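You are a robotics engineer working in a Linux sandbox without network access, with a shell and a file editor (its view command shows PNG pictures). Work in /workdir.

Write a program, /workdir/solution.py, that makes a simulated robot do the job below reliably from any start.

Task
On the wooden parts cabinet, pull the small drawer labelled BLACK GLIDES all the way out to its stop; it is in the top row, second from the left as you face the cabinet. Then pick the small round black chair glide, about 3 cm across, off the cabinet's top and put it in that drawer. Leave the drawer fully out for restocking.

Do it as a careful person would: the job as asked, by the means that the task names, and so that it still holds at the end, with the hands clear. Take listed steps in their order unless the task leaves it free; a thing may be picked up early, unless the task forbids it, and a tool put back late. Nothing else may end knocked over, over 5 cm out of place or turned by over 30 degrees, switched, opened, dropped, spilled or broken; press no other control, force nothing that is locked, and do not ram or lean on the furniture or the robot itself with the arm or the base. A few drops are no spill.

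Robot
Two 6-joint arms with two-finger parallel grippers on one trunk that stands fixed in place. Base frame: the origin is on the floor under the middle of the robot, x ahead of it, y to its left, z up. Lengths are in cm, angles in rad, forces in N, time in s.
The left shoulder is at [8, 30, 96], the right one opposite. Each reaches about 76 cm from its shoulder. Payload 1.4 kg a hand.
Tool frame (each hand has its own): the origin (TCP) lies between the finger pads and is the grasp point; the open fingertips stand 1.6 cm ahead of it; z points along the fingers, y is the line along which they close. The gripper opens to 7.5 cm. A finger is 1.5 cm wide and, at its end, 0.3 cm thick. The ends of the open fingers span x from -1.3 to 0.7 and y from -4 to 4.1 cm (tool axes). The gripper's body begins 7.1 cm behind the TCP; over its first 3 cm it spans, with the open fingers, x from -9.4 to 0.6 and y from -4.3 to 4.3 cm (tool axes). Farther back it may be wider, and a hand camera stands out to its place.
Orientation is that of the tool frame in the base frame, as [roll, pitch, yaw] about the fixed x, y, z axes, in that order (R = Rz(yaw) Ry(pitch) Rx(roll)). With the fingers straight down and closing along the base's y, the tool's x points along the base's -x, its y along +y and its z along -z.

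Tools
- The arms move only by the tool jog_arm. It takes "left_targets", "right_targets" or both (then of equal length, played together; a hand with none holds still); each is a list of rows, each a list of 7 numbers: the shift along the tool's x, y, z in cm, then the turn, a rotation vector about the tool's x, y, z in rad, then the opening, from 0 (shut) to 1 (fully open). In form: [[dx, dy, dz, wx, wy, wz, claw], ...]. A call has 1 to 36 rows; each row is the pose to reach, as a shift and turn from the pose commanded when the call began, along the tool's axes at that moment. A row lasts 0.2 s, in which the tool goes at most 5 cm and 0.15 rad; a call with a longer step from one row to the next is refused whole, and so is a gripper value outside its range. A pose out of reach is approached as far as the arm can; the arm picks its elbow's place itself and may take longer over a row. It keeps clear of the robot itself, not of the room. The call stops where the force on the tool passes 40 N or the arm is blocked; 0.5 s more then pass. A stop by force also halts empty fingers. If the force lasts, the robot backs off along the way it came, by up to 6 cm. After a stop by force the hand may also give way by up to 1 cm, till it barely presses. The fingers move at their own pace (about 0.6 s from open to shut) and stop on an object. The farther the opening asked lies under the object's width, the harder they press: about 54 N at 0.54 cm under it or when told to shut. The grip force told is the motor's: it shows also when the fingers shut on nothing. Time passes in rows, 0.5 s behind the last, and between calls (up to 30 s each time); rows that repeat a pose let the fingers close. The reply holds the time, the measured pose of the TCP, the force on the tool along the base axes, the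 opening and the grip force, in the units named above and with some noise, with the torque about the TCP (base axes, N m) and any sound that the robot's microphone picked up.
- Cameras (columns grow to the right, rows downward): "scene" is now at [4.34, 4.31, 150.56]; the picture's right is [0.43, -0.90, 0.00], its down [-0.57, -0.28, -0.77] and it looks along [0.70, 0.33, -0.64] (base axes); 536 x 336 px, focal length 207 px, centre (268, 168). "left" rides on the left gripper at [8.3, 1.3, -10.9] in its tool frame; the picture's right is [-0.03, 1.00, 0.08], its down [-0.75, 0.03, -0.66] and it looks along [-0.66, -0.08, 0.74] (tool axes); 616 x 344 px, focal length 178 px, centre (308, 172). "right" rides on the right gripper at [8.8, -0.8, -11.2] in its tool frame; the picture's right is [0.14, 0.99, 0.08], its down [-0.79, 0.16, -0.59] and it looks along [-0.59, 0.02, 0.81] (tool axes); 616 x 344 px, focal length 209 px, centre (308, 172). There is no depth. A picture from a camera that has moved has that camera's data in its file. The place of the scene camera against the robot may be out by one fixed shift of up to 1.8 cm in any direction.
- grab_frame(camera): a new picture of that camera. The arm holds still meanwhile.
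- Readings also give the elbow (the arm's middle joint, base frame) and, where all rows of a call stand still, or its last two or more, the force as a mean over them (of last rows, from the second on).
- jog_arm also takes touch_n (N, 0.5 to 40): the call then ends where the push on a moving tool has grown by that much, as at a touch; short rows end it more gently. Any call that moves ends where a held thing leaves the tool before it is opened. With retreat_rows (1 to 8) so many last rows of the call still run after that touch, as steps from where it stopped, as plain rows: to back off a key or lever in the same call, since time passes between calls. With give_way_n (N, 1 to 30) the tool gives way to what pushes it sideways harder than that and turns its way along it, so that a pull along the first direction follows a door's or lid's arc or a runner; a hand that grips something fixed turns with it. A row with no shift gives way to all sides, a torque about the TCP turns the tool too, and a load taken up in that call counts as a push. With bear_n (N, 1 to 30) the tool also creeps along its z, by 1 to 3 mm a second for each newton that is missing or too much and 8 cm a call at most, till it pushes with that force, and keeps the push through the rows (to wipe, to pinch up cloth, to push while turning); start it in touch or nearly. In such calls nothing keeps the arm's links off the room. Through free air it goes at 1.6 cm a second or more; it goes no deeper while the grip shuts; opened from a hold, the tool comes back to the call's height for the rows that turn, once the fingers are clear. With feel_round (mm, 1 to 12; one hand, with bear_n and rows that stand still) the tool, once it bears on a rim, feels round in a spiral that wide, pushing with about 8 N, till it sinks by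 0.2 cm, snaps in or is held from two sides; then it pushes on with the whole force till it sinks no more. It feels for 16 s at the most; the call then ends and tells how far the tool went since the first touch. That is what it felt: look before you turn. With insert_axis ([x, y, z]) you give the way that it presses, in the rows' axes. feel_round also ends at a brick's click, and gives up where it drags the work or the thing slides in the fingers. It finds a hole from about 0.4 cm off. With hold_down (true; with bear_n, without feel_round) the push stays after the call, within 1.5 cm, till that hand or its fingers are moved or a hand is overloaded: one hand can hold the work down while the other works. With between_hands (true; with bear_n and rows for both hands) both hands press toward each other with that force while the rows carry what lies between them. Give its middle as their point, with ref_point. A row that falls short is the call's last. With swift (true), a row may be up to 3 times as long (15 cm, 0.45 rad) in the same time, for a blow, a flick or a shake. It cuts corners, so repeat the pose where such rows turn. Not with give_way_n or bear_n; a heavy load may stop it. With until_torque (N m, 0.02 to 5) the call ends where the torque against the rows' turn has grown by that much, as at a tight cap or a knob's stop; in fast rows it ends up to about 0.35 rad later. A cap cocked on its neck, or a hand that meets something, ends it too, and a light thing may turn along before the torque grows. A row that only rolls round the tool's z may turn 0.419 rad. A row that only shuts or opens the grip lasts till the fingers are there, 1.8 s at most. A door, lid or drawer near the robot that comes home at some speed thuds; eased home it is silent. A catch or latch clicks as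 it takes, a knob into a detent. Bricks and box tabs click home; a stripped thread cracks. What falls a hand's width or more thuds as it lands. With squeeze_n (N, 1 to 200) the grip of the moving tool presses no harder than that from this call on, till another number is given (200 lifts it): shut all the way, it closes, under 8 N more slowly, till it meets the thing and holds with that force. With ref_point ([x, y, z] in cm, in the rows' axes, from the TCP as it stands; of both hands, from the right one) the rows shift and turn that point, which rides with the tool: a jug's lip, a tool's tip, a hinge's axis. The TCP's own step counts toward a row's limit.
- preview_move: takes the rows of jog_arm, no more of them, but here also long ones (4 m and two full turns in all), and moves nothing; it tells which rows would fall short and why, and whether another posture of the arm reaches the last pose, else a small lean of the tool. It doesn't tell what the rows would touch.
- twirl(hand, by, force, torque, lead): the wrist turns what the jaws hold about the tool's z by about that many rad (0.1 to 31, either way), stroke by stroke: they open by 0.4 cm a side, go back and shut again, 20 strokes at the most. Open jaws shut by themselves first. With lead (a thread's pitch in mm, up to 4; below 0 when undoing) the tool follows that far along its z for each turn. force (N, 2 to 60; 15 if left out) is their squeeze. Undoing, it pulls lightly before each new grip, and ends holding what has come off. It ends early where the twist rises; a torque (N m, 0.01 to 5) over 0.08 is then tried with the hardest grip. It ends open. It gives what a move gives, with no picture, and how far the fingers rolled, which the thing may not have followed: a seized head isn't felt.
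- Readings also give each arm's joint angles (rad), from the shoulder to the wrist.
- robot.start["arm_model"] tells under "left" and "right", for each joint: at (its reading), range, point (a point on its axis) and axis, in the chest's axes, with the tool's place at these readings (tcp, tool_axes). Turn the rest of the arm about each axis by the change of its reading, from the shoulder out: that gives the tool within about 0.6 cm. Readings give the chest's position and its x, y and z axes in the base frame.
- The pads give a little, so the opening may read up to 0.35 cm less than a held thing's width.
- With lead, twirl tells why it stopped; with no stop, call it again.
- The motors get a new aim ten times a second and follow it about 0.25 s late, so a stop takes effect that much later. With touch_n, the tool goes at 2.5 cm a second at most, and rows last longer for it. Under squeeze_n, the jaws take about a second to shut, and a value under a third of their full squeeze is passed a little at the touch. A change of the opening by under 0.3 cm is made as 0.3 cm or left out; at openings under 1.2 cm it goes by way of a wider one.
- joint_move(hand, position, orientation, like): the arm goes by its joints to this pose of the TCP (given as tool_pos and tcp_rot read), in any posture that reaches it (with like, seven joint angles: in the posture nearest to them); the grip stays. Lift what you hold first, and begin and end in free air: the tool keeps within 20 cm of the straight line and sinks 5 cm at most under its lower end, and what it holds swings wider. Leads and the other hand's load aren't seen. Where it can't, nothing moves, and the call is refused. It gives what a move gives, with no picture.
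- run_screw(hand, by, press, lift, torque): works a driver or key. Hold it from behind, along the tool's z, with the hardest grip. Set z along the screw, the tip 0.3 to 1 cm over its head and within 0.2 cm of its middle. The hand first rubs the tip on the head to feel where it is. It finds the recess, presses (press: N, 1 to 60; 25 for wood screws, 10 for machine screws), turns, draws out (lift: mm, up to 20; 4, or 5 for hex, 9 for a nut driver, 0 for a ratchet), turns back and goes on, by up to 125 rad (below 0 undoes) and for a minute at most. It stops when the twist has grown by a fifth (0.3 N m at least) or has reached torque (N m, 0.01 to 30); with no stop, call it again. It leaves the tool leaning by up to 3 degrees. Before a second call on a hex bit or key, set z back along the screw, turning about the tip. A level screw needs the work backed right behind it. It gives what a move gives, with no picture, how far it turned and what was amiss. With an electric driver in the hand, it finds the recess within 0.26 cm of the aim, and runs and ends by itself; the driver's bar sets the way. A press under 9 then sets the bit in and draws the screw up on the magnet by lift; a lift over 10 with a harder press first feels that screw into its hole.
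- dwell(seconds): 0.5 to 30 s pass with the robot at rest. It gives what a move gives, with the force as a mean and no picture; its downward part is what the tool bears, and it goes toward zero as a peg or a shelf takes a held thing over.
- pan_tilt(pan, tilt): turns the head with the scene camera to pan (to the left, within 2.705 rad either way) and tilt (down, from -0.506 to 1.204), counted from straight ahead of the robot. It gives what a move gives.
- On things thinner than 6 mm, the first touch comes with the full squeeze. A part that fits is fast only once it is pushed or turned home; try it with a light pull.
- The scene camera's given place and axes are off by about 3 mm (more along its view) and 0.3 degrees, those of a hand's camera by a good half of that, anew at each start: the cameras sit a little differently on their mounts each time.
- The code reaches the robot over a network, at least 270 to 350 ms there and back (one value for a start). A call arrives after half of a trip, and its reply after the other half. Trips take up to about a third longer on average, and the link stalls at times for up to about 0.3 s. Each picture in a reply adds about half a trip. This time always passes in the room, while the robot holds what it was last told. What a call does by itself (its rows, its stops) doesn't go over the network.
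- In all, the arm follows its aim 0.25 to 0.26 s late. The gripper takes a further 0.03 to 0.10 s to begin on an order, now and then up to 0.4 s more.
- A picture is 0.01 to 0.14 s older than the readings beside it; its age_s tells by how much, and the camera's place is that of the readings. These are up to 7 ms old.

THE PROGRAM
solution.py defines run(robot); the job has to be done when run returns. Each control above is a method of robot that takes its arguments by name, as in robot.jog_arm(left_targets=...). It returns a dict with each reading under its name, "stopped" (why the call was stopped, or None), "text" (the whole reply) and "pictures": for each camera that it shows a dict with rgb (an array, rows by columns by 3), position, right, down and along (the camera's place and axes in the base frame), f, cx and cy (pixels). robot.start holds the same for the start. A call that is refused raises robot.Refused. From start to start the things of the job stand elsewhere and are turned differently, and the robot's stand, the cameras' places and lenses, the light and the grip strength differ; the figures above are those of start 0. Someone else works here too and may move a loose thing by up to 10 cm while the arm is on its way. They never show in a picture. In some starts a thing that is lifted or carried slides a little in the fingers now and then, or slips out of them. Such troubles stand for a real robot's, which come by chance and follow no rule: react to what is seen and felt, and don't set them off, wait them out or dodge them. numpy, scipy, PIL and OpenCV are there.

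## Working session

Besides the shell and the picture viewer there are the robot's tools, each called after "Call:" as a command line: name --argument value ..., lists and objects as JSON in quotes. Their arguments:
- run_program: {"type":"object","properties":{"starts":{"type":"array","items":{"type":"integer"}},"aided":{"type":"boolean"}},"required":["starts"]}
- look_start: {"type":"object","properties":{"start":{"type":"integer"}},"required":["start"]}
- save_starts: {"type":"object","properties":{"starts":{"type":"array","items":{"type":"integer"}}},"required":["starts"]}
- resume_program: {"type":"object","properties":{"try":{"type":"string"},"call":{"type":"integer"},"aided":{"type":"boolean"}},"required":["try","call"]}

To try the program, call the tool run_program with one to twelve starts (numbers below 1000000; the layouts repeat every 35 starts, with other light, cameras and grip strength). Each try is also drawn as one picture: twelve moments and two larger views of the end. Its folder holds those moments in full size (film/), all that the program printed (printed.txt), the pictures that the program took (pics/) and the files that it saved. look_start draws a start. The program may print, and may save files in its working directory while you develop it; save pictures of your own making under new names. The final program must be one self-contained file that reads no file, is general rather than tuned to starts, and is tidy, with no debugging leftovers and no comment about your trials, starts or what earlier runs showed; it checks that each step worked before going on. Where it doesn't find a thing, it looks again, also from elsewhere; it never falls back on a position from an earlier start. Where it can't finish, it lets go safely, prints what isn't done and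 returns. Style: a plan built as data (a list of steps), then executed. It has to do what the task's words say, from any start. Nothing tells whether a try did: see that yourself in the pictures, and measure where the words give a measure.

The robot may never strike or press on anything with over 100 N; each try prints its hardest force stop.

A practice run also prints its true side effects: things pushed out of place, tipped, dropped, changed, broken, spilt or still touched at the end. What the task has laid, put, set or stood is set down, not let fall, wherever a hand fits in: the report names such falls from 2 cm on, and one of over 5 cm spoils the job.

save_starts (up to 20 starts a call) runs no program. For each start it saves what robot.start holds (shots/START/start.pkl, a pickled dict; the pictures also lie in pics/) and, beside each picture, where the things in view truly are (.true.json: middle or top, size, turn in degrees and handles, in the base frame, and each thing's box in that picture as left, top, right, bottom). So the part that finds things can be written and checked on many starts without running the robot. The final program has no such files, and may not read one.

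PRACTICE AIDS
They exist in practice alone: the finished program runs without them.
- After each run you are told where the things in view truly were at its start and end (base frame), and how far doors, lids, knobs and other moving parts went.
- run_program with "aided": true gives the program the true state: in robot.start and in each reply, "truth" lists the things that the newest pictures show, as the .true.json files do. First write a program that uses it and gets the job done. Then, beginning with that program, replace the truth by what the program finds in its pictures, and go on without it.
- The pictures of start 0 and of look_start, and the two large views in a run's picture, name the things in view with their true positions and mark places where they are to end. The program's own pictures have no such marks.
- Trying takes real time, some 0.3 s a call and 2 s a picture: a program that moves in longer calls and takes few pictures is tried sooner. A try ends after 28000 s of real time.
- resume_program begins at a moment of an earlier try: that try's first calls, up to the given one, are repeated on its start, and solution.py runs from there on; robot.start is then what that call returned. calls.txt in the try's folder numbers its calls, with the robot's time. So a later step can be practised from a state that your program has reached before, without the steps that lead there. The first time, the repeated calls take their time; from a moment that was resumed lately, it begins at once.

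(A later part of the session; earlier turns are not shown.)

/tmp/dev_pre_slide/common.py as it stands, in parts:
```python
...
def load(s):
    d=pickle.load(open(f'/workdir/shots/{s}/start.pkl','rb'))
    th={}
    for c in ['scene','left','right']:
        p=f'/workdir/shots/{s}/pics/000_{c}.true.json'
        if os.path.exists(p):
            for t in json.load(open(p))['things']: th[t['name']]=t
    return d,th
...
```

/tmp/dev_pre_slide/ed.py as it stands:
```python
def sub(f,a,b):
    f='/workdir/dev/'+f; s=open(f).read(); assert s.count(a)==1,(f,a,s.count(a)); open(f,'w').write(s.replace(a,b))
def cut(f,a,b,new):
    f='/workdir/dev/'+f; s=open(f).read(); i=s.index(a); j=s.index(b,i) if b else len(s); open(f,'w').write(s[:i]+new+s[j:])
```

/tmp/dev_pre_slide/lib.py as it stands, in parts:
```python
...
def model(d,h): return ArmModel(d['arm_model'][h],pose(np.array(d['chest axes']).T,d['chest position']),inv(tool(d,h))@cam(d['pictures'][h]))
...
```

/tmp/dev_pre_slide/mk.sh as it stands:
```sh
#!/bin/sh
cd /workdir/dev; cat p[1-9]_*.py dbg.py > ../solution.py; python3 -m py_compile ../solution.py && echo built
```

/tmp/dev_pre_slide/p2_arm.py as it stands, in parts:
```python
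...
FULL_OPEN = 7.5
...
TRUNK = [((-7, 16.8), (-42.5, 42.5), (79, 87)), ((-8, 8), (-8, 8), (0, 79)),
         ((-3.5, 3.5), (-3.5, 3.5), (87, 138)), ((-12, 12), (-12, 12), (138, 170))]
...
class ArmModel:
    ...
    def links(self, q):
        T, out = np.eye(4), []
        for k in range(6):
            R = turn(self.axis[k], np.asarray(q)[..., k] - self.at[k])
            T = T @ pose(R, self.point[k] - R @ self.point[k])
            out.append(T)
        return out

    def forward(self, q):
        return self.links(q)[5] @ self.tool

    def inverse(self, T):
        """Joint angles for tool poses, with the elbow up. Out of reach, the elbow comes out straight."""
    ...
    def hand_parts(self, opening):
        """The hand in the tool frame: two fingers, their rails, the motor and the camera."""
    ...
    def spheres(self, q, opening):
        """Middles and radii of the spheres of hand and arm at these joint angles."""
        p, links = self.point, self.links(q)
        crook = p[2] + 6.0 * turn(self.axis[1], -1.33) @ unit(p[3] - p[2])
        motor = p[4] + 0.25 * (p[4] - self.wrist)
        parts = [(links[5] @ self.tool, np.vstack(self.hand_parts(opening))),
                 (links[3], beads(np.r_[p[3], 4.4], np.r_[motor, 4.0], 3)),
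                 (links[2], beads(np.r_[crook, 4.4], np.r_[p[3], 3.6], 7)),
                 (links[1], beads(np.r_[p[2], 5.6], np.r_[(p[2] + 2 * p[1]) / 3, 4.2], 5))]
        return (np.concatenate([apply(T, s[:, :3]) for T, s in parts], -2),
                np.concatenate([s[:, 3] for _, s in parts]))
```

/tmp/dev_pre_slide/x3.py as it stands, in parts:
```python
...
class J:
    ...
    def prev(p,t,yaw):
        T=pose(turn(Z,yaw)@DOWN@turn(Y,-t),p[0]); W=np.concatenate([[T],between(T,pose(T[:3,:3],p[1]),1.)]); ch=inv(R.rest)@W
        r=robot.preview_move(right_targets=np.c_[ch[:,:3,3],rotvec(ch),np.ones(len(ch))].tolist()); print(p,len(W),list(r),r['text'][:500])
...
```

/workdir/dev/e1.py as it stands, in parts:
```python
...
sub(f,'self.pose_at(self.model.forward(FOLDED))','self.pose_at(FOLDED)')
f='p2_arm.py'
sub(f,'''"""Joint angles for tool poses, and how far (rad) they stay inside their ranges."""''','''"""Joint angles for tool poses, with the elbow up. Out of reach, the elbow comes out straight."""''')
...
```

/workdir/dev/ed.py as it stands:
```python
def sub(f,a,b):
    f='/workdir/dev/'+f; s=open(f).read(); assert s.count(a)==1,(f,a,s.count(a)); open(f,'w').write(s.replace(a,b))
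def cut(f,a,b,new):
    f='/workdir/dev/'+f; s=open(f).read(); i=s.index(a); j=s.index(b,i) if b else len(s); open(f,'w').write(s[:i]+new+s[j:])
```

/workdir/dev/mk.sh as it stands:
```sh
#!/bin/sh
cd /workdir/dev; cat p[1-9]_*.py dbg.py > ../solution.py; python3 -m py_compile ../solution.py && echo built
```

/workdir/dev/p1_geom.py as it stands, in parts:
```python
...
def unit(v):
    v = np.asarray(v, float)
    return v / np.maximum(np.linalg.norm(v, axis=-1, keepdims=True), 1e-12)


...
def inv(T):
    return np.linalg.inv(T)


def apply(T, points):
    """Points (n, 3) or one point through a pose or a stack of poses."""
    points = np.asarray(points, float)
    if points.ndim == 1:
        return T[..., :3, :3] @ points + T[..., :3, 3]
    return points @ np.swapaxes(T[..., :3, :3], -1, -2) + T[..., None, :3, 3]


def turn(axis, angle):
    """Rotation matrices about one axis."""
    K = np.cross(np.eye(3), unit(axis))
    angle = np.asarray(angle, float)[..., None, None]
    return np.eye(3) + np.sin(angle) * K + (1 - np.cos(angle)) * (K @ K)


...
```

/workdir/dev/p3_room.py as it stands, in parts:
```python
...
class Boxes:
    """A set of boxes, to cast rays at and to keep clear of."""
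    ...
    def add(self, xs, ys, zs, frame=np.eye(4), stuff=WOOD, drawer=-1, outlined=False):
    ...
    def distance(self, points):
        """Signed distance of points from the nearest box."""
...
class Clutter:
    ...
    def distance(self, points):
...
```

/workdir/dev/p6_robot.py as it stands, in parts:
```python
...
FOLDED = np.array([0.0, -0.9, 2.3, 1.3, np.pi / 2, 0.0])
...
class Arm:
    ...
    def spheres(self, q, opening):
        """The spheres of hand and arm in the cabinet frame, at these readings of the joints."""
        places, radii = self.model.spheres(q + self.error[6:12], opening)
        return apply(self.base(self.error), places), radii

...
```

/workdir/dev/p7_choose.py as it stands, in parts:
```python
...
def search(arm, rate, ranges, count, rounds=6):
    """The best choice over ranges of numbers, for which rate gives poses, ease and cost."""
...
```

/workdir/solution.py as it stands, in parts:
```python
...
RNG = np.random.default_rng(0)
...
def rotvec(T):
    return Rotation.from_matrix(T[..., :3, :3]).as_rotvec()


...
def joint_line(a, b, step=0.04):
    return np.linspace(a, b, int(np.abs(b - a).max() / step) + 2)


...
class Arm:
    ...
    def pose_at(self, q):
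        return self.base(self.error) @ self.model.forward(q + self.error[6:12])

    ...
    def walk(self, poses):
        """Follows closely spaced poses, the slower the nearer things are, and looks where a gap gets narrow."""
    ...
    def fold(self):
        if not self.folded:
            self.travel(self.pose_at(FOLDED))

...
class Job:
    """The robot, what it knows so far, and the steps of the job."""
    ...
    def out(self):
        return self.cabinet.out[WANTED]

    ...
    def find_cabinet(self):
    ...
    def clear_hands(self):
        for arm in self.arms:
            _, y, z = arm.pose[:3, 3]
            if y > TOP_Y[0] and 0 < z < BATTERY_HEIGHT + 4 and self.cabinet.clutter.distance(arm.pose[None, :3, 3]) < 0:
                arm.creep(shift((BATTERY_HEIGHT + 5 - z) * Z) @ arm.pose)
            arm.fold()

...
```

```bash
cd /workdir/dev; grep -n "FAILED" ../runs/029_start1055/log.txt | cut -c1-200; grep -B10 -A22  "FAILED 1" ../runs/029_start1055/log.txt | cut -c1-260
```

```text
81: 180.0 FAILED 0 the glide no longer lies where it was seen
91: 205.6 FAILED 1 jog_arm was refused: row 1 steps farther than a row can; nothing moved
151: 274.0 FAILED 2 jog_arm was refused: row 1 steps farther than a row can; nothing moved
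155: 277.5 FAILED 3 jog_arm was refused: row 1 steps farther than a row can; nothing moved
161: 283.5 FAILED 4 jog_arm was refused: row 1 steps farther than a row can; nothing moved
165: 288.4 FAILED 5 the left arm was stopped on its way
238: 453.7 FAILED 6 the left arm was stopped on its way
300: 609.7 FAILED 7 the left arm was stopped on its way
 180.0 FAILED 0 the glide no longer lies where it was seen
 180.0 == find the glide find_glide
 180.0 CHOOSE bring its camera there [('l',1,1.26),('r',1,0.97)] -> r [-19.8,-6.8,24.1] z[0.13,0.75,-0.65] y[0.67,0.42,0.62]
 187.1   jog r 26  [-19.64,-6.51,23.35] lag [0.2,0.1,-0.4] F [-0,0,-2] w 4.59 
 188.8   jog r 3  [-19.68,-6.55,23.33] lag [0.2,0.1,-0.5] F [-2,-0,-2] w 7.49 
 188.8 LOOK 13 r q 0.89 d [-0.09,-0,0.1] [0.1,-0.2,0.3] dq [1.3,0.4,-5.3] out 16.4
 188.8 GLIDE 13 [-10.91,12.82,0] 0.83
 188.8 CHOOSE bring its camera there [('l',1,1.2),('r',1,-0.32)] -> l [-18.7,12,20.7] z[0.56,0.13,-0.82] y[0.77,-0.44,0.46]
 198.1   jog r 33  [-37.88,-41.11,3.94] lag [0.2,0.2,0.2] F [1,4,4] w 7.49 
 205.6   jog l 36  [-37.73,16.38,37.08] lag [-5.4,2,-12.3] F [-1,-0,1] w 7.5  left hand out of reach,approached as far as the arm can: row 28 (row 28: the arm can't take that pose from this posture; short by 0.9 cm and 0.017 rad)
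 205.6 FAILED 1 jog_arm was refused: row 1 steps farther than a row can; nothing moved
 205.6 == find the glide find_glide
 205.6 CHOOSE bring its camera there [('l',1,0.9),('r',1,0.79)] -> l [-21.2,3.9,16.5] z[0.65,0.35,-0.67] y[0.65,-0.71,0.26]
 210.7   jog l 2  [-37.85,16.74,36.13] lag [-5.3,2,-12.2] F [-0,0,2] w 7.5 
 210.7 LOOK 14 l q 0.0 -0.1 -0.2 d [0,0,0] [0,0,-0] dq [1.9,0.2,-0.6] out 16.4
 212.8   jog l 3  [-36.87,15.94,38.86] lag [-4.2,2.1,-12.5] F [-1,0,-2] w 7.5 
 212.8 LOOK 15 l q 0.0 -0.1 -0.2 d [0,0,0] [0,0,0] dq [1.9,0.2,-0.6] out 16.4
 214.6   jog l 2  [-36.37,15.67,39.66] lag [-3.8,2.1,-12.7] F [0,1,-4] w 7.5 
 214.6 LOOK 16 l q 0.0 -0.1 -0.2 d [0,0,0] [-0,-0,0] dq [1.9,0.2,-0.6] out 16.4
 216.7   jog l 3  [-35.93,15.38,41.07] lag [-3.4,2.2,-12.6] F [-1,1,-2] w 7.5 
 216.7 LOOK 17 l q 0.0 -0.1 -0.2 d [0,0,0] [0,-0,-0] dq [1.9,0.2,-0.6] out 16.4
 218.9   jog l 4  [-35.56,14.97,42.66] lag [-2.9,2.2,-12.5] F [-0,0,2] w 7.5 
 218.9 LOOK 18 l q 0.0 -0.1 -0.2 d [0,0,0] [0,-0,-0] dq [1.9,0.2,-0.6] out 16.4
 221.1   jog l 4  [-35.26,14.58,43.8] lag [-2.5,2.3,-12.7] F [0,-0,-0] w 7.5 
 221.1 LOOK 19 l q 0.0 -0.1 -0.2 d [0,0,0] [0,0,-0] dq [1.9,0.2,-0.6] out 16.4
 223.6   jog l 4  [-34.81,14.12,45.19] lag [-1.9,2.2,-12.6] F [-0,0,4] w 7.5 
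 223.6 LOOK 20 l q 0.0 -0.1 -0.2 d [0,0,0] [0,0,-0] dq [1.9,0.2,-0.6] out 16.4
 225.9   jog l 4  [-34.82,13.75,46.3] lag [-1.6,2.2,-12.7] F [-0,1,-1] w 7.5 
 225.9 LOOK 21 l q 0.0 -0.1 -0.2 d [0,0,0] [0,0,-0] dq [1.9,0.2,-0.6] out 16.4
 228.2   jog l 4  [-34.7,13.39,47.74] lag [-1.1,2.2,-12.6] F [-1,-1,2] w 7.5 
 228.2 LOOK 22 l q 0.0 -0.1 -0.2 d [0,0,0] [0,-0,-0] dq [1.9,0.2,-0.6] out 16.4
 230.5   jog l 4  [-34.58,12.97,49.12] lag [-0.6,2.2,-12.5] F [0,-0,-6] w 7.5 
 230.5 LOOK 23 l q 0.0 -0.1 -0.2 d [0,0,0] [0,0,-0] dq [1.9,0.2,-0.6] out 16.4
```

View /workdir/runs/029_start1083/film.png

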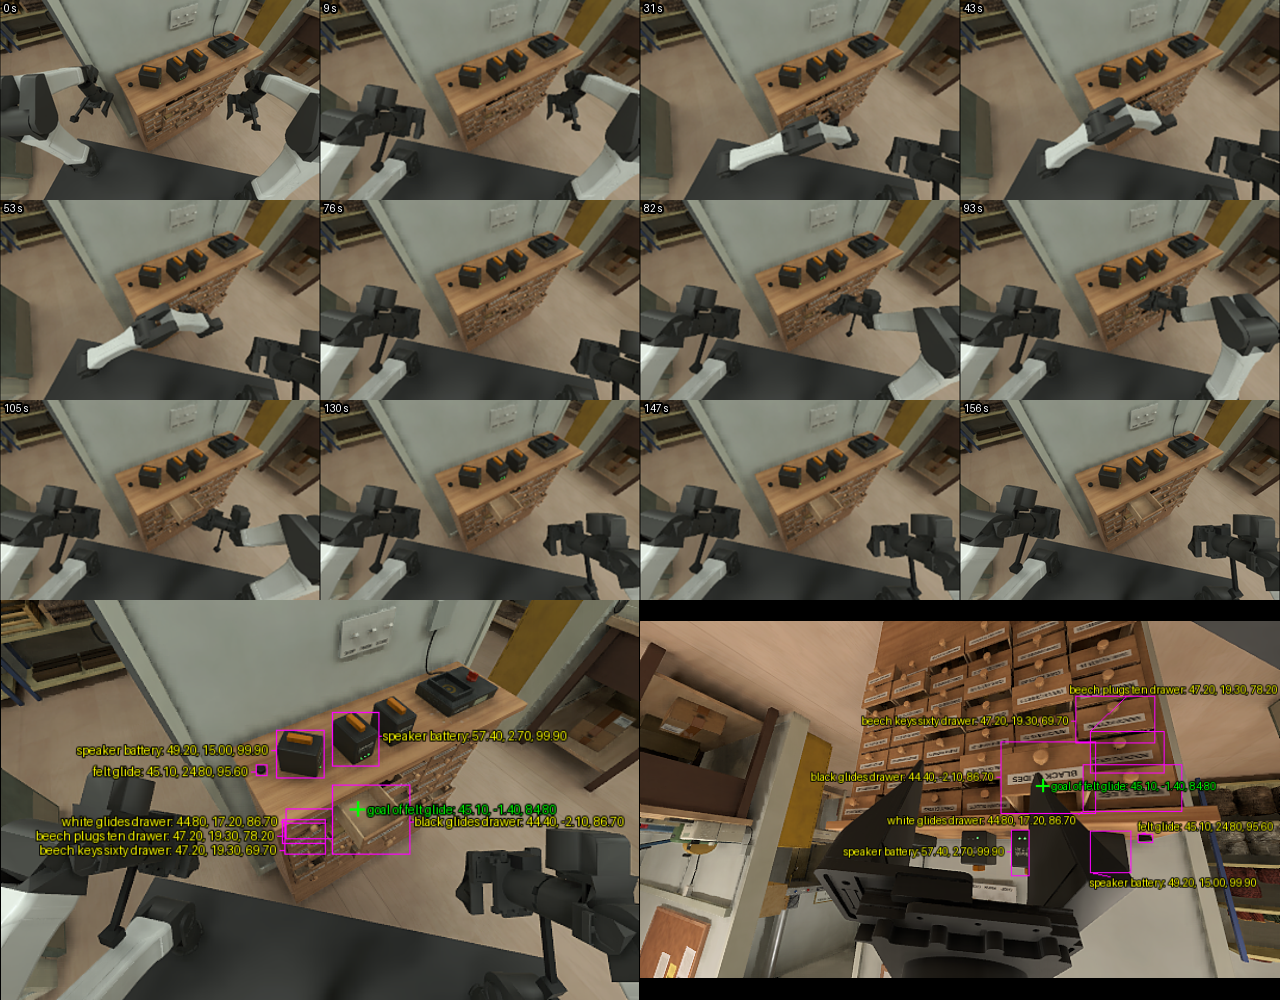

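```bash
cd /workdir/dev; cat lib.py | head -40; python3 - <<'E'
import pickle, numpy as np
np.set_printoptions(precision=2,suppress=True,linewidth=170)
for s in (1083,1055):
    start,S,M=pickle.load(open(f'../runs/029_start{s}/state.pkl','rb'))
    print(s,len(S),len(M)); print(np.array(start['arm_model']['left']['range']).T)
    for k,st in enumerate(S[:8]):
        side,goal=st['goal'][0]
        print(k,side,np.array(st['readings'][side+'_joint angles']),st['readings'][side+'_tool_pos'],st['readings']['stopped'])
    print(S[1]['readings']['text'][:900])
E
sed -n '140,170p;232,240p;294,302p' ../runs/029_start1055/log.txt | cut -c1-250
```

```text
from common import *
import glob,sys,time
for f in sorted(glob.glob('/workdir/dev/p[0-9]*_*.py')): exec(compile(open(f).read(),f,'exec'))
def tool(d,h): return pose(Rotation.from_euler('xyz',d[h+'_tcp_rot']).as_matrix(),d[h+'_tool_pos'])
def cam(p): return pose(np.array([p['right'],p['down'],p['along']]).T,p['position'])
def model(d,h): return ArmModel(d['arm_model'][h],pose(np.array(d['chest axes']).T,d['chest position']),inv(tool(d,h))@cam(d['pictures'][h]))
def mkview(st,r,c):
    parts=[]; p=r['pictures'][c]
    for h in ('left','right'):
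        m=model(st,h)
        if h==c:
            T=cam(p)@inv(m.camera); parts+=[np.c_[apply(T,x[:,:3]),x[:,3]+.25] for x in m.hand_parts(r[h+'_width'])[:4]]
        else:
            a,b=m.spheres(np.array(r[h+'_joint angles'])[JOINTS],7.5); parts+=list(np.c_[a,b+1.5][:,None])
    return View(p,parts)
def draw(view,eye,cab,S=2,text=''):
    im=cv2.resize(view.rgb,None,fx=S,fy=S,interpolation=cv2.INTER_CUBIC).clip(0,255).astype(np.uint8)
    cs,_=cv2.findContours(cv2.resize(np.uint8(view.hidden),None,fx=S,fy=S),cv2.RETR_LIST,cv2.CHAIN_APPROX_SIMPLE); cv2.drawContours(im,cs,-1,(0,100,255),1)
    o=Outline(view,eye,cab.looks()); px=view.project(eye,o.points); f,w=o.match(view,px,2)
    good=(w>.2)&(np.abs(((f-px)*o.normals).sum(1))<1.2)
    for p,g,c,sh in zip((px+.5)*S,good,o.crease,view.index(px)[2]):
        if sh: cv2.circle(im,(int(p[0]),int(p[1])),1 if S>1 else 0,((0,255,255) if c else (0,255,0)) if g else ((255,0,255) if c else (255,0,0)),-1)
    cv2.putText(im,text,(4,14),0,.45,(255,255,0),1)
    return im
def sheet(ims,name,cols=3):
    h=max(i.shape[0] for i in ims); w=max(i.shape[1] for i in ims)
    W=Image.new('RGB',(w*cols,h*((len(ims)+cols-1)//cols)))
    for i,im in enumerate(ims): W.paste(Image.fromarray(im),((i%cols)*w,(i//cols)*h))
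    W.save(f'/workdir/pics/{name}.png')

def truth(s):
    d,th=load(s)
    if not th: return d,None,None,[]
    C=true_frame(th); Ci=inv(C); yaw=np.degrees(np.arctan2(C[1,0],C[0,0])); L=[]
    for c in ('scene','left','right'):
        p=f'/workdir/shots/{s}/pics/000_{c}.true.json'
        if os.path.exists(p): L+=json.load(open(p))['things']
    B={tuple(t['centre']):t for t in L if t['name']=='speaker battery' and 'size' in t}
    g=th.get('felt glide')
    return d,C,g and np.r_[apply(Ci,g['centre']),g['size'][0]],sorted([tuple(np.r_[apply(Ci,t['centre'])[:2],(t['yaw']-yaw)%180].round(1).tolist()) for t in B.values()])
1083 8 52
[[-2.58 -1.54  0.    0.03 -1.54  0.03 -2.06]
 [ 3.02  2.06  0.    3.05  1.54  3.11  2.06]]
0 right [ 0.21 -0.73  0.    2.41  0.9   1.42 -0.11] [23.65, -24.18, 96.39] None
1 right [ 0.2  -0.74  0.    2.41  0.9   1.42 -0.11] [23.59, -24.38, 96.43] None
2 right [ 0.2  -0.74  0.    2.41  0.9   1.42 -0.11] [23.59, -24.38, 96.43] None
3 right [ 0.2  -0.74  0.    2.41  0.9   1.42 -0.11] [23.59, -24.38, 96.43] None
4 right [ 0.2  -0.74  0.    2.41  0.91  1.43 -0.11] [23.49, -24.55, 96.48] None
5 right [ 0.19 -0.74  0.    2.4   0.92  1.43 -0.1 ] [23.37, -24.69, 96.62] None
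6 right [ 0.18 -0.74  0.    2.4   0.94  1.43 -0.1 ] [23.17, -25.0, 96.7] None
7 right [ 0.18 -0.75  0.    2.4   0.94  1.43 -0.1 ] [23.16, -25.03, 96.71] None
t: 132.4
left_tool_pos: [16.85, 30.08, 99.18]
left_tcp_rot: [3.14, 0.449, -3.14]
left_contact_force: [1.1, -0.2, 1.8]
left_wrist_torque: [0.04, -0.05, 0.04]
left_width: 4.0
left_grasp_force: 0.0
left_joint angles: [-0.005, -0.897, 0.0, 2.288, 1.302, 1.571, -0.003]
left_elbow: [-12.59, 29.92, 112.51]
right_tool_pos: [23.59, -24.38, 96.43]
right_tcp_rot: [3.061, 0.579, -2.813]
right_contact_force: [-0.1, 1.7, -2.2]
right_wrist_torque: [-0.09, 0.29, 0.04]
right_width: 7.5
right_grasp_force: 0.0
right_joint angles: [0.199, -0.738, 0.0, 2.412, 0.901, 1.419, -0.11]
right_elbow: [-9.51, -33.1, 115.5]
right hand out of reach, approached as far as the arm can: row 2 (row 2: the arm would meet the robot's body; short by 1.1 cm and 0.052 rad)
right joints allow a turn about the tool's z of: [2.269, -2.094]
chest position: [0.01, 0.0, 96.01]
chest axes: [[1.0, 0.0, 0.0], [0.0, 1.0, 0.0], [0.0, 0.0, 
1055 8 171
[[-2.58 -1.54  0.    0.03 -1.54  0.03 -2.06]
 [ 3.02  2.06  0.    3.05  1.54  3.11  2.06]]
0 right [0.94 0.77 0.   0.71 0.89 1.51 0.05] [38.97, 17.44, 103.07] None
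1 left [-0.14 -0.76  0.    1.36  1.12  1.24 -0.11] [21.54, 27.11, 131.01] None
2 left [ 2.36 -0.51  0.    1.04 -0.24  1.88 -1.95] [11.21, 22.55, 164.73] None
3 left [ 2.33 -0.48  0.    1.02 -0.27  1.75 -1.96] [9.99, 24.09, 166.17] None
4 left [ 2.28 -0.47  0.    1.11 -0.64  1.7  -1.97] [11.82, 27.29, 166.15] None
5 left [ 2.3  -0.46  0.    1.1  -0.67  1.7  -2.  ] [11.92, 27.46, 166.22] None
6 left [ 0.09 -0.63  0.    2.34  1.21  1.46 -0.04] [18.31, 27.32, 95.51] None
7 left [ 0.13 -1.01  0.    1.82  1.07  1.42 -0.25] [20.4, 26.77, 120.0] None
t: 205.6
left_tool_pos: [21.54, 27.11, 131.01]
left_tcp_rot: [2.73, 1.417, 2.524]
left_contact_force: [-1.0, -0.2, 1.3]
left_wrist_torque: [0.03, 0.1, -0.07]
left_width: 7.5
left_grasp_force: 0.0
left_joint angles: [-0.136, -0.759, 0.0, 1.356, 1.122, 1.237, -0.112]
left_elbow: [-9.99, 27.77, 115.09]
left hand out of reach, approached as far as the arm can: row 28 (row 28: the arm can't take that pose from this posture; short by 0.9 cm and 0.017 rad)
right_tool_pos: [16.86, -29.84, 99.02]
right_tcp_rot: [3.133, 0.447, 3.138]
right_contact_force: [1.1, 1.6, 1.9]
right_wrist_torque: [0.04, -0.05, -0.05]
right_width: 7.49
right_grasp_force: 0.1
right_joint angles: [0.005, -0.897, 0.0, 2.295, 1.299, 1.566, 0.009]
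right_elbow: [-12.6, -30.1, 112.5]
left joints allow a turn about the tool's z of: [0.0, 0.0]
chest position: [0.0, 0.01, 96.0]
chest axes: [[1.0, 0.0, 0.0], [0.0, 1.0, 0.0], [0.0, 0
 261.5   jog l 3  [-41.23,8.95,63.8] lag [3.4,1.2,-9.7] F [-1,-1,-3] w 7.5 
 261.5 LOOK 37 l q 0.0 -0.1 -0.2 d [0,0,0] [-0,0,0] dq [1.9,0.2,-0.6] out 16.4
 263.7   jog l 3  [-41.85,8.37,64.17] lag [3.7,0.8,-9.6] F [2,1,-0] w 7.5 
 263.7 LOOK 38 l q 0.0 -0.1 -0.2 d [0,0,0] [0,0,0] dq [1.9,0.2,-0.6] out 16.4
 265.7   jog l 3  [-42.86,8.37,64.83] lag [3.7,0.9,-9.2] F [1,0,-1] w 7.5 
 265.7 LOOK 39 l q 0.0 -0.1 -0.2 d [0,0,0] [-0,0,-0] dq [1.9,0.2,-0.6] out 16.4
 268.0   jog l 4  [-44.24,8.37,65.77] lag [3.9,0.8,-8.9] F [-1,0,1] w 7.5 
 268.0 LOOK 40 l q 0.0 -0.1 -0.2 d [0,0,0] [0,0,0] dq [1.9,0.2,-0.6] out 16.4
 271.8   jog l 12  [-48,11.69,70.08] lag [4.2,0.1,-7.8] F [1,0,-6] w 7.5 
 271.8 LOOK 41 l q 0.0 -0.1 -0.2 d [0,0,0] [-0,-0,0] dq [1.9,0.2,-0.6] out 16.4
 274.0   jog l 36  [-47.13,11.54,70.25] lag [-35.5,7.5,6.4] F [-2,1,-2] w 7.5  left hand out of reach,approached as far as the arm can: row 3 (row 3: joint 6 at its end (1 is at the shoulder); short by 0.7 cm and 0.035 rad)
 274.0 FAILED 2 jog_arm was refused: row 1 steps farther than a row can; nothing moved
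 274.0 == find the glide find_glide
 274.0 CHOOSE bring its camera there [('l',1,1.06),('r',1,1.0)] -> l [-21.4,5.9,17.3] z[0.67,0.29,-0.68] y[0.67,-0.65,0.37]
 277.5   jog l 36  [-48.51,13.01,71.67] lag [-43.5,-11.5,41.3] F [-1,1,-5] w 7.5  left hand out of reach,approached as far as the arm can: row 4 (row 4: joint 6 at its end (1 is at the shoulder); short by 1.0 cm and 0.087 rad)
 277.5 FAILED 3 jog_arm was refused: row 1 steps farther than a row can; nothing moved
 277.5 == find the glide find_glide
 277.5 CHOOSE bring its camera there [('l',1,1.04),('r',0.95,1.02)] -> l [-18.8,7.7,18.8] z[0.57,0.23,-0.79] y[0.72,-0.61,0.34]
 281.4   jog l 4  [-47.15,17.27,71.85] lag [-39.5,-10.1,40.4] F [-0,0,2] w 7.5 
 281.4 LOOK 42 l q 0.0 -0.1 -0.2 d [0,0,0] [-0,0,-0] dq [1.9,0.2,-0.6] out 16.4
 283.5   jog l 36  [-48.22,15.27,71.62] lag [-17.6,-19.5,77.2] F [0,1,2] w 7.5  left hand out of reach,approached as far as the arm can: row 3 (row 3: joint 6 at its end (1 is at the shoulder); short by 0.5 cm and 0.035 rad)
 283.5 FAILED 4 jog_arm was refused: row 1 steps farther than a row can; nothing moved
 283.5 == find the glide find_glide
 283.5 CHOOSE bring its camera there [('l',1,1.13),('r',1,1.04)] -> l [-21.9,5.4,17.4] z[0.68,0.32,-0.66] y[0.67,-0.64,0.37]
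 288.4   jog l 15  [-47.83,15.14,71.58] lag [-23.6,-16.3,80.5] F [0,0,2] w 7.5  left hand out of reach,approached as far as the arm can: row 2 (row 2: joint 6 at its end (1 is at the shoulder); short by 0.4 cm and 0.0 rad)
 288.4 FAILED 5 the left arm was stopped on its way
 288.4 == find the glide find_glide
 288.4 CHOOSE bring its camera there [('l',1,1.17),('r',1,1.07)] -> l [-20.5,5.3,18.6] z[0.62,0.32,-0.71] y[0.69,-0.66,0.3]
 297.0   jog l 24  [-39.38,8.85,70.75] lag [-10,-22.9,87.8] F [-1,-0,2] w 7.5 
 297.0 LOOK 43 l q 0.0 -0.1 -0.2 d [0,0,0] [0,0,0] dq [1.9,0.2,-0.6] out 16.4
 299.2   jog l 4  [-38.96,9.47,70.64] lag [-9.3,-22.5,87.5] F [-2,-3,2] w 7.5 
 435.0 GLIDE 55 [3.16,-10.04,-10.07] 0.55
 435.0 CHOOSE bring its camera there [('l',1,-0.97),('r',1,0.49)] -> r [-3.2,-14.6,14.1] z[0.67,-0.14,-0.73] y[-0.47,-0.84,-0.27]
 445.6   jog l 36  [-26.3,16.31,18.75] lag [40.3,21.7,22.9] F [0,-2,-1] w 7.46 
 450.1   jog l 21  [-41.56,15.71,-0.18] lag [18.7,42.1,-7] F [2,-0,1] w 7.46  left hand out of reach,approached as far as the arm can: row 18 (row 18: the arm would meet the robot's body; short by 1.2 cm and 0.035 rad)
 450.1 LOOK 56 l q 0.66 0.57 0.23 d [0.05,0.07,0.03] [0.1,-0.1,0.1] dq [2.3,0.1,-0.6] out 16.4
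 453.7   jog l 7  [-42.18,16.28,0.75] lag [13.8,39.5,-8.4] F [2,-1,1] w 7.46  left hand out of reach,approached as far as the arm can: row 3 (row 3: the arm would meet the robot's body; short by 0.8 cm and 0.052 rad)
 453.7 FAILED 6 the left arm was stopped on its way
 453.7 == find the glide find_glide
 453.7 CHOOSE bring its camera there [('l',1,1.19),('r',1,0.83)] -> l [-25.2,2.7,17.5] z[0.69,0.31,-0.66] y[0.56,-0.8,0.22]
 593.1 == leave the drawer fully out drawer_is_out
 593.1 CHOOSE bring its camera there [('l',1,0.23),('r',1,0.84)] -> r [-4.3,-27.1,2.7] z[0.18,0.71,-0.68] y[-0.97,0.02,-0.23]
 604.5   jog l 36  [-32.07,14.45,27.16] lag [11,14,29.6] F [1,-4,0] w 7.46 
 606.3   jog l 5  [-39.84,16.26,23.97] lag [-0,23,22.9] F [1,-1,4] w 7.46 
 606.3 LOOK 68 l q 0.68 0.59 0.42 d [-0.07,-0.02,0.09] [-0.1,-0.2,-0.1] dq [2.5,-0.2,-0.6] out 16.4
 609.7   jog l 22  [-39.63,15.87,24.51] lag [11.6,38.1,14.8] F [-0,-0,-1] w 7.46  left hand out of reach,approached as far as the arm can: row 3 (row 3: the arm can't take that pose from this posture; short by 2.7 cm and 0.052 rad)
 609.7 FAILED 7 the left arm was stopped on its way
 609.7 == look at the drawer survey_drawers
 609.7 CHOOSE bring its camera there [('l',0.97,0.29),('r',1,0.82)] -> r [-5.1,-27.3,3.8] z[0.22,0.64,-0.73] y[-0.97,0.07,-0.23]
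```

```bash
cd /workdir/dev; cat > t50.py <<'E'
from lib import *
np.set_printoptions(precision=2,suppress=True,linewidth=170)
for s,side,qs in ((1083,'right',[[0.2,-0.74,2.41,0.9,1.42,-0.11],[0.18,-0.75,2.4,0.94,1.43,-0.1],FOLDED]),(1055,'left',[[0.09,-0.63,2.34,1.21,1.46,-0.04],[-0.14,-0.76,1.36,1.12,1.24,-0.11],[0.13,-1.01,1.82,1.07,1.42,-0.25],FOLDED])):
    start,S,M=pickle.load(open(f'../runs/029_start{s}/state.pkl','rb'))
    m=model(start,side); print(s,side,'points',m.point.tolist(),'wrist',m.wrist,'cam',m.camera[:3,3], 'low',m.low,'high',m.high)
    for q in qs:
        q=np.array(q); L=m.links(q); T=m.forward(q)
        w=apply(inv(L[0]),apply(L[5],m.wrist))-m.point[0]
        eye=apply(inv(L[0]),apply(T@m.camera,-1.1*Z))-m.point[0]
        print(q,'wrist',w,'eye',eye,'tcp',apply(inv(L[0]),T[:3,3])-m.point[0],'elbow',apply(inv(L[0]),apply(L[1],m.point[2]))-m.point[0],'inv',m.inverse(T))
E
python3 t50.py; grep -l "robot's body\|from this posture" ../runs/*/log.txt | wc -l;  grep -H "robot's body\|from this posture" ../runs/*/log.txt | grep -v 029_ | cut -c9-260 | sed 's/hand out of reach,approached as far as the arm can//'
```

```text
1083 right points [[6.01, -30.0, 91.92], [8.01, -30.01, 96.01], [19.91, -30.08, 119.57000000000001], [44.11, -30.21, 112.44], [47.989999999999995, -30.24, 105.0], [44.019999999999996, -30.21, 101.51]] wrist [ 44.05 -30.22 105.03] cam [  8.17  -1.18 -11.09] low [-2.58 -1.54  0.39 -1.54  0.03 -2.06] high [3.02 2.06 3.05 1.54 3.11 2.06]
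[ 0.2  -0.74  2.41  0.9   1.42 -0.11] wrist [13.19 -0.08 20.91] eye [ 4.91 -1.92  9.58] tcp [18.45  1.92  4.65] elbow [-15.8    0.09  23.58] inv [ 0.2  -0.74  2.41  0.9   1.42 -0.11]
[ 0.18 -0.75  2.4   0.94  1.43 -0.1 ] wrist [12.79 -0.08 21.15] eye [ 4.25 -1.84 10.01] tcp [17.73  1.8   4.78] elbow [-15.99   0.09  23.4 ] inv [ 0.18 -0.75  2.4   0.94  1.43 -0.1 ]
[ 0.   -0.9   2.3   1.3   1.57  0.  ] wrist [ 7.61 -0.05 23.89] eye [-2.39 -1.17 13.95] tcp [10.74 -0.06  6.97] elbow [-18.68   0.1   20.5 ] inv [-0.   -0.9   2.3   1.3   1.57 -0.  ]
1055 left points [[6.0, 30.01, 91.91], [8.0, 30.0, 96.0], [7.17, 30.0, 122.39], [32.02, 29.860000000000003, 126.74], [39.05, 29.830000000000002, 122.18], [37.31, 29.810000000000002, 117.18]] wrist [ 35.6   29.85 120.27] cam [  8.32   1.21 -10.81] low [-2.58 -1.54  0.39 -1.54  0.03 -2.06] high [3.02 2.06 3.05 1.54 3.11 2.06]
[ 0.09 -0.63  2.34  1.21  1.46 -0.04] wrist [13.17 -0.07 20.75] eye [ 1.33  1.27 12.86] tcp [12.5  -1.73  3.63] elbow [-13.56   0.07  25.42] inv [ 0.09 -0.63  2.34  1.21  1.46 -0.04]
[-0.14 -0.76  1.36  1.12  1.24 -0.11] wrist [ 0.01  0.   45.74] eye [ 3.55  0.99 31.93] tcp [15.04 -5.03 39.04] elbow [-16.19   0.09  23.23] inv [-0.36 -0.75  1.35  1.14  1.02 -0.15]
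[ 0.13 -1.01  1.82  1.07  1.42 -0.25] wrist [ 0.3   0.   37.13] eye [ 1.77  3.76 23.42] tcp [14.81 -1.5  28.  ] elbow [-20.36   0.11  18.13] inv [ 0.12 -1.01  1.82  1.07  1.41 -0.25]
[ 0.   -0.9   2.3   1.3   1.57  0.  ] wrist [ 7.61 -0.04 23.89] eye [-2.35  1.31 13.74] tcp [10.73 -0.06  6.97] elbow [-18.68   0.1   20.5 ] inv [-0.   -0.9   2.3   1.3   1.57 -0.  ]
4
023_start50/log.txt: 790.5   jog l 3  [-10.1,7.59,10.24] lag [0.3,-1,-3.2] F [-1,-3,-2] w 4.59  left : row 1 (row 1: the arm can't take that pose from this posture; short by 0.0 cm and 0.105 rad)
023_start50/log.txt: 793.3   jog l 13 T [-10.72,6.95,17.57] lag [0.4,1.3,-1.3] F [-1,-3,0] w 4.59  left : row 9 (row 9: the arm can't take that pose from this posture; short by 0.6 cm and 0.0 rad)
026_start85/log.txt:1449.9   jog l 3  [-9.95,7.51,10.72] lag [0.7,-0.7,-1.7] F [1,-3,-2] w 4.59  left : row 1 (row 1: the arm can't take that pose from this posture; short by 0.0 cm and 0.07 rad)
```

```bash
cd /workdir/runs/029_start1083; ls film | head -20; python3 - <<'E'
from PIL import Image
import glob
f=sorted(glob.glob('film/*'))
im=Image.open([x for x in f if 'scene' in x or True][9]); print(im.size)
im.resize((im.width*2,im.height*2),Image.LANCZOS).save('/workdir/pics/a.png')
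E
```

```text
00_0s.png
01_9s.png
02_31s.png
03_43s.png
04_53s.png
05_76s.png
06_82s.png
07_93s.png
08_105s.png
09_130s.png
10_147s.png
11_156s.png
(640, 400)
```

View /workdir/pics/a.png

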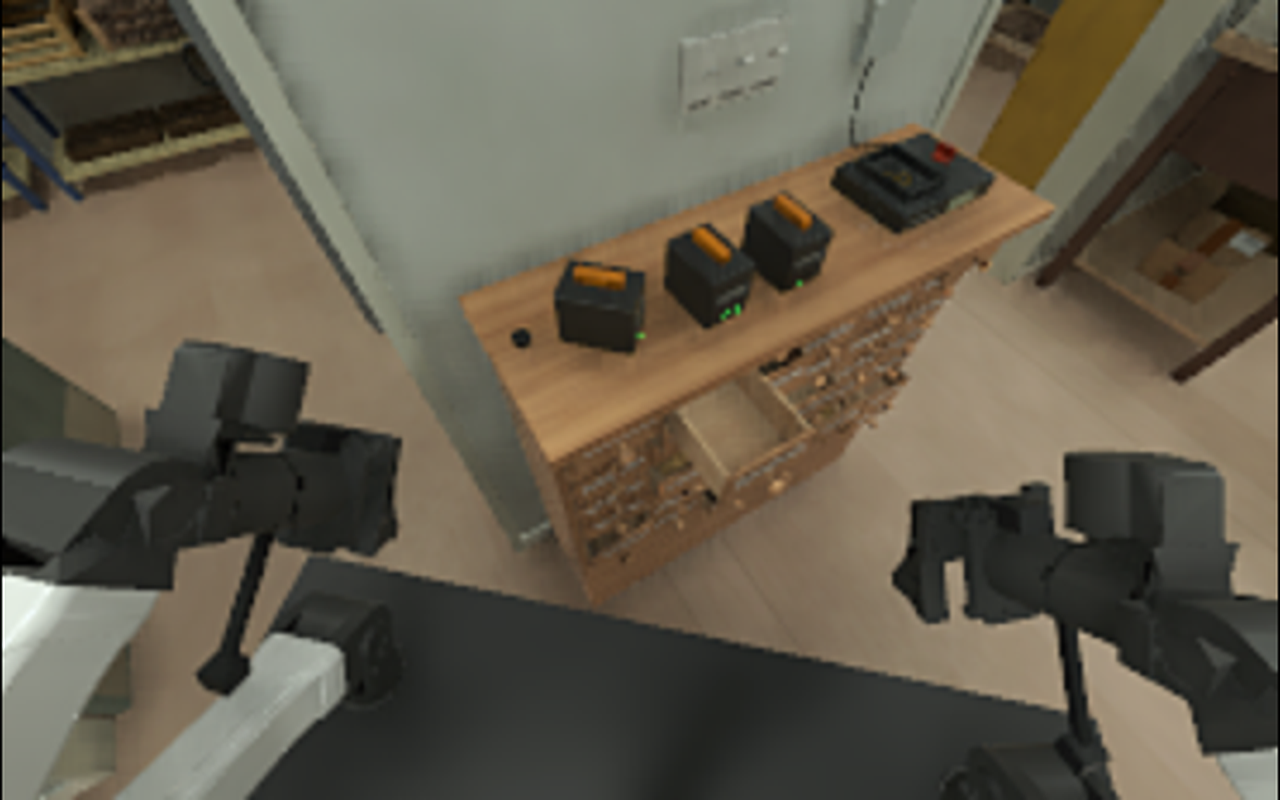

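```bash
cd /workdir/dev; cat > x4.py <<'E'

import pickle
def run(robot):
    job=Job(robot); job.find_cabinet(); job.clear_hands(); out=[]
    for arm in job.arms:
        m=arm.model; q0=np.array([0,-0.6,1.9,0.9,np.pi/2,0])
        arm.walk(arm.pose_at(joint_line(arm.joints,q0,0.004))); q0=arm.joints; T0=arm.reading
        n=0
        while n<350:
            g=RNG.uniform(np.maximum(m.low+.1,[-1.5,-1.1,0,-9,-9,-9]),np.minimum(m.high-.1,[1.5,1.5,9,9,9,9]))
            if n%2: g[2]=RNG.uniform(2.0,2.95)
            q=np.linspace(q0,g,37)[1:]
            ch=inv(T0)@m.forward(q)
            rows=np.c_[ch[:,:3,3],rotvec(ch),np.ones(36)]
            try: r=robot.preview_move(**{arm.side+'_targets':rows.tolist()})['text']
            except robot.Refused as e: r='REFUSED '+str(e)
            out.append((arm.side,q,r)); n+=1
        arm.fold()
    pickle.dump((dict(robot.start),out),open('prev.pkl','wb'))
    for o in out[:4]: print(o[2][:400])
E
cat p[1-9]_*.py x4.py > ../solution.py
```

```text
(no output)
```

Call:
run_program --starts '[0]' --aided true

```text
start 0: the program ran to its end; ended at 251 s after 707 calls; force stops 0; side effects: cab a d1 was not taken as far as it goes; picture: runs/030_start0/film.png
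truly, at the start (base frame, cm): black glides drawer middle [74.4, 23.0, 87.4], slid to 0.0 (shut 0.0, open 16.4); felt glide middle [60.8, 37.2, 96.4], turned -119.0 degrees; white glides drawer middle [65.7, 33.9, 87.4], slid to 0.0 (shut 0.0, open 16.4); beech plugs ten drawer middle [65.7, 33.9, 78.9], slid to 0.0 (shut 0.0, open 16.4); beech keys sixty drawer middle [65.7, 33.9, 70.4], slid to 0.0 (shut 0.0, open 16.4); beech shims six drawer middle [65.7, 33.9, 61.9], slid to 0.0 (shut 0.0, open 16.4)
truly, at the end (base frame, cm): black glides drawer middle [74.4, 23.0, 87.4], slid to 0.0 (shut 0.0, open 16.4); felt glide middle [60.8, 37.2, 96.4], turned -119.0 degrees
truly, parts that move: black glides drawer slides from 0 (shut) to 164 (open) mm: 0 at the start, 0 to 0 on the way, 0 at the end; white glides drawer slides from 0 (shut) to 164 (open) mm: 0 at the start, 0 to 0 on the way, 0 at the end; beech plugs ten drawer slides from 0 (shut) to 164 (open) mm: 0 at the start, 0 to 0 on the way, 0 at the end; beech keys sixty drawer slides from 0 (shut) to 164 (open) mm: 0 at the start, 0 to 0 on the way, 0 at the end; beech shims six drawer slides from 0 (shut) to 164 (open) mm: 0 at the start, 0 to 0 on the way, 0 at the end
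every row is in reach
left hand would fall short: row 20, 21, 22, 23, 24, 25, 26, 27, 28, 29, 30, 31, 32, 33, 34, 35, 36 (row 20: the arm would meet the robot's body; short by 1.6 cm and 0.07 rad; no clear posture reaches the last pose from here)
every row is in reach
every row is in reach
```

```bash
cd /workdir/dev; ./mk.sh; cat > t51.py <<'E'
from lib import *
import re,collections
np.set_printoptions(precision=2,suppress=True,linewidth=170)
start,out=pickle.load(open('../runs/030_start0/prev.pkl','rb'))
ms={s:model(start,s) for s in ('left','right')}
trunk=Boxes()
for p in TRUNK: trunk.add(*p)
def seg(P,a,b):
    t=np.clip(((P-a)*(b-a)).sum(-1)/((b-a)**2).sum(-1),0,1); return np.linalg.norm(P-a-t[...,None]*(b-a),axis=-1)
def feats(side,q):
    m=ms[side]; L=m.links(q); p=m.point
    hand=np.vstack(m.hand_parts(7.5)); W=apply(L[5]@m.tool,hand[:,:3]); r=hand[:,3]
    U=apply(inv(L[1]),W) if False else np.einsum('nij,nkj->nki',inv(L[1])[:,:3,:3],W)+inv(L[1])[:,None,:3,3]
    Fo=np.einsum('nij,nkj->nki',inv(L[2])[:,:3,:3],W)+inv(L[2])[:,None,:3,3]
    crook = p[2] + 6.0 * turn(m.axis[1], -1.33) @ unit(p[3] - p[2])
    rad=(apply(inv(L[0])@L[5],m.wrist)-p[0])@np.cross(m.axis[1],Z)
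    P,R=m.spheres(q,7.5); o=ms['left' if side=='right' else 'right']; PO,RO=o.spheres(FOLDED,7.5)
    ob=Boxes().add(*np.c_[(PO-RO[:,None]).min(0),(PO+RO[:,None]).max(0)])
    return np.c_[rad,(np.linalg.norm(U-p[1],axis=-1)-r).min(1),(seg(U,p[1],p[2])-r).min(1),(seg(W,p[0],p[0]-5*Z)-r).min(1),(seg(Fo,crook,p[3])-r).min(1),(trunk.distance(P)-R).min(1),(ob.distance(P)-R).min(1)]
ok=[];bad=[]
for side,q,t in out:
    f=feats(side,q); mm=re.search(r'\(row (\d+): ([^;]*)',t)
    n=int(mm[1])-1 if mm else 36
    if not mm and 'every row' not in t: print(t[:100]); continue
    ok.append(f[:max(n-1,0)])
    if mm: bad.append((mm[2],f[n],q[n]))
ok=np.vstack(ok); print('ok min',ok.min(0),'\n1%',np.percentile(ok,.2,axis=0))
print(collections.Counter(b[0] for b in bad))
lim=np.array([1.5,5.0,3.2,5,0,1,0])
print('covered',[(sum(b[1][k]<lim[k] for b in bad)) for k in range(7)])
for b in bad:
    if (b[1]>lim).all(): print(b[0][-14:],b[1],b[2])
E
python3 t51.py | head -70
```

```text
built
ok min [-31.94   4.18   2.12   4.89   3.63  -7.68  -3.9 ] 
1% [-14.79   5.69   4.59   8.02   3.63  -1.67   5.1 ]
Counter({"the arm would meet the robot's body": 211, "the arm can't take that pose from this posture": 13, 'the arm is stretched': 9, 'joint 6 at its end (1 is at the shoulder)': 3, 'joint 4 at its end (1 is at the shoulder)': 2, 'joint 3 at its end (1 is at the shoulder)': 1})
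covered [np.int64(26), np.int64(13), np.int64(5), np.int64(4), np.int64(0), np.int64(196), np.int64(2)]
e robot's body [26.   22.02 20.84 18.97  3.79  1.43 56.66] [-1.27  0.63  2.3   0.57  0.65  1.54]
e robot's body [22.1  24.82 23.18 20.69  3.63  5.84 59.38] [-1.32  1.11  2.26  0.29  1.54  1.62]
 the shoulder) [ 5.78 27.36 23.52 31.69  3.9   7.67 34.54] [-0.8  -0.94  2.44 -1.34  2.83  0.92]
e robot's body [28.09 21.47 21.42 17.65  3.63  1.42 56.14] [-0.82  0.87  2.07  0.9   1.56 -1.49]
m is stretched [47.62 53.79 28.11 57.89  3.83  3.62  1.05] [ 1.26  0.75  0.68 -0.82  0.48 -1.49]
e robot's body [15.26  5.82  5.82  5.3   3.72  1.78 48.48] [-1.27 -0.07  2.6   1.15  2.25 -1.28]
e robot's body [ 8.18  5.96  5.96  8.87  3.8   4.16 35.08] [ 1.16 -0.81  2.72  1.2   0.6   0.76]
 the shoulder) [26.93 24.39 20.71 22.78  3.89  4.78 57.32] [-1.16  0.78  2.27  0.34  0.34  1.58]
 the shoulder) [25.71 30.02 23.43 26.12  3.87  7.59 56.  ] [-0.64  1.25  2.07  0.22  0.4   1.74]
 the shoulder) [18.01 12.59 12.59 15.23  3.91  5.87 46.34] [-1.31 -0.16  2.8   0.06  2.9   1.95]
m is stretched [22.73 40.71 27.57 45.26  3.88 13.27 46.96] [-0.28 -0.28  1.79 -0.98  2.84  1.65]
```

```bash
cd /workdir/dev; python3 - <<'E'
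from ed import *
sub('p2_arm.py','''                np.concatenate([s[:, 3] for _, s in parts]))
''','''                np.concatenate([s[:, 3] for _, s in parts]))

    def slack(self, q):
        """The lesser of two gaps: from the hand to the arm's own root, and from the wrist to the first joint's axis."""
        p, links, hand = self.point, self.links(q), np.vstack(self.hand_parts(FULL_OPEN))[::-3]
        places, upper = apply(inv(links[1]) @ links[5] @ self.tool, hand[:, :3]) - p[1], p[2] - p[1]
        nearest = np.clip(places @ upper / (upper @ upper), 0, 1)[..., None] * upper
        gaps = np.minimum(np.linalg.norm(places, axis=-1) - 5.3, np.linalg.norm(places - nearest, axis=-1) - 3.0)
        ahead = (apply(inv(links[0]) @ links[5], self.wrist) - p[0]) @ np.cross(self.axis[1], Z)
        return np.minimum((gaps - hand[:, 3]).min(-1), ahead - 2)
''')
E
cat > t52.py <<'E'
from lib import *
np.set_printoptions(precision=2,suppress=True,linewidth=170)
ms=[]
for s in range(35):
    try: d,_=load(s)
    except Exception: continue
    ms+=[model(d,'left'),model(d,'right')]
print(len(ms),np.min([m.camera[:3,3] for m in ms],0),np.max([m.camera[:3,3] for m in ms],0))
for q in ([0,-.9,2.3,1.3],[0,-.9,2.15,1.3],[0,-.85,2.1,1.35],[0,-.8,2.05,1.38],[0,-.9,2.3,1.0],[0,-.85,2.15,1.3],[0,-.85,2.2,1.2],[0,-.82,2.08,1.38]):
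    q=np.r_[q,np.pi/2,0]; sl=[m.slack(q) for m in ms]; m=ms[0]; P,R=m.spheres(q,7.5); L=m.links(q)
    print(q[:4],'slack',np.min(sl).round(1),np.max(sl).round(1),'box',(P-R[:,None]).min(0),(P+R[:,None]).max(0),'ahead',(apply(L[5],m.wrist)-m.point[0])[0].round(1))
E
python3 t52.py
```

```text
70 [  7.44  -1.38 -11.23] [  8.76   1.17 -10.64]
[ 0.  -0.9  2.3  1.3] slack -0.2 0.8 box [-18.3   23.99  97.24] [ 23.33  36.   126.88] ahead 7.6
[ 0.   -0.9   2.15  1.3 ] slack 2.2 3.3 box [-18.98  23.99  97.27] [ 23.74  36.   130.23] ahead 6.8
[ 0.   -0.85  2.1   1.35] slack 2.6 3.7 box [-18.14  23.99  97.61] [ 23.9   36.   131.24] ahead 7.3
[ 0.   -0.8   2.05  1.38] slack 3.1 4.2 box [-17.24  23.99  97.93] [ 24.36  36.   132.21] ahead 8.0
[ 0.  -0.9  2.3  1. ] slack 1.2 2.1 box [-18.3   23.99  97.27] [ 27.35  36.   126.88] ahead 9.4
[ 0.   -0.85  2.15  1.3 ] slack 2.2 3.3 box [-17.85  23.99  97.61] [ 24.54  36.   130.15] ahead 8.0
[ 0.   -0.85  2.2   1.2 ] slack 2.2 3.3 box [-17.56  23.99  97.61] [ 25.82  36.   129.04] ahead 8.9
[ 0.   -0.82  2.08  1.38] slack 2.7 3.8 box [-17.55  23.99  97.8 ] [ 23.98  36.   131.61] ahead 7.7
```

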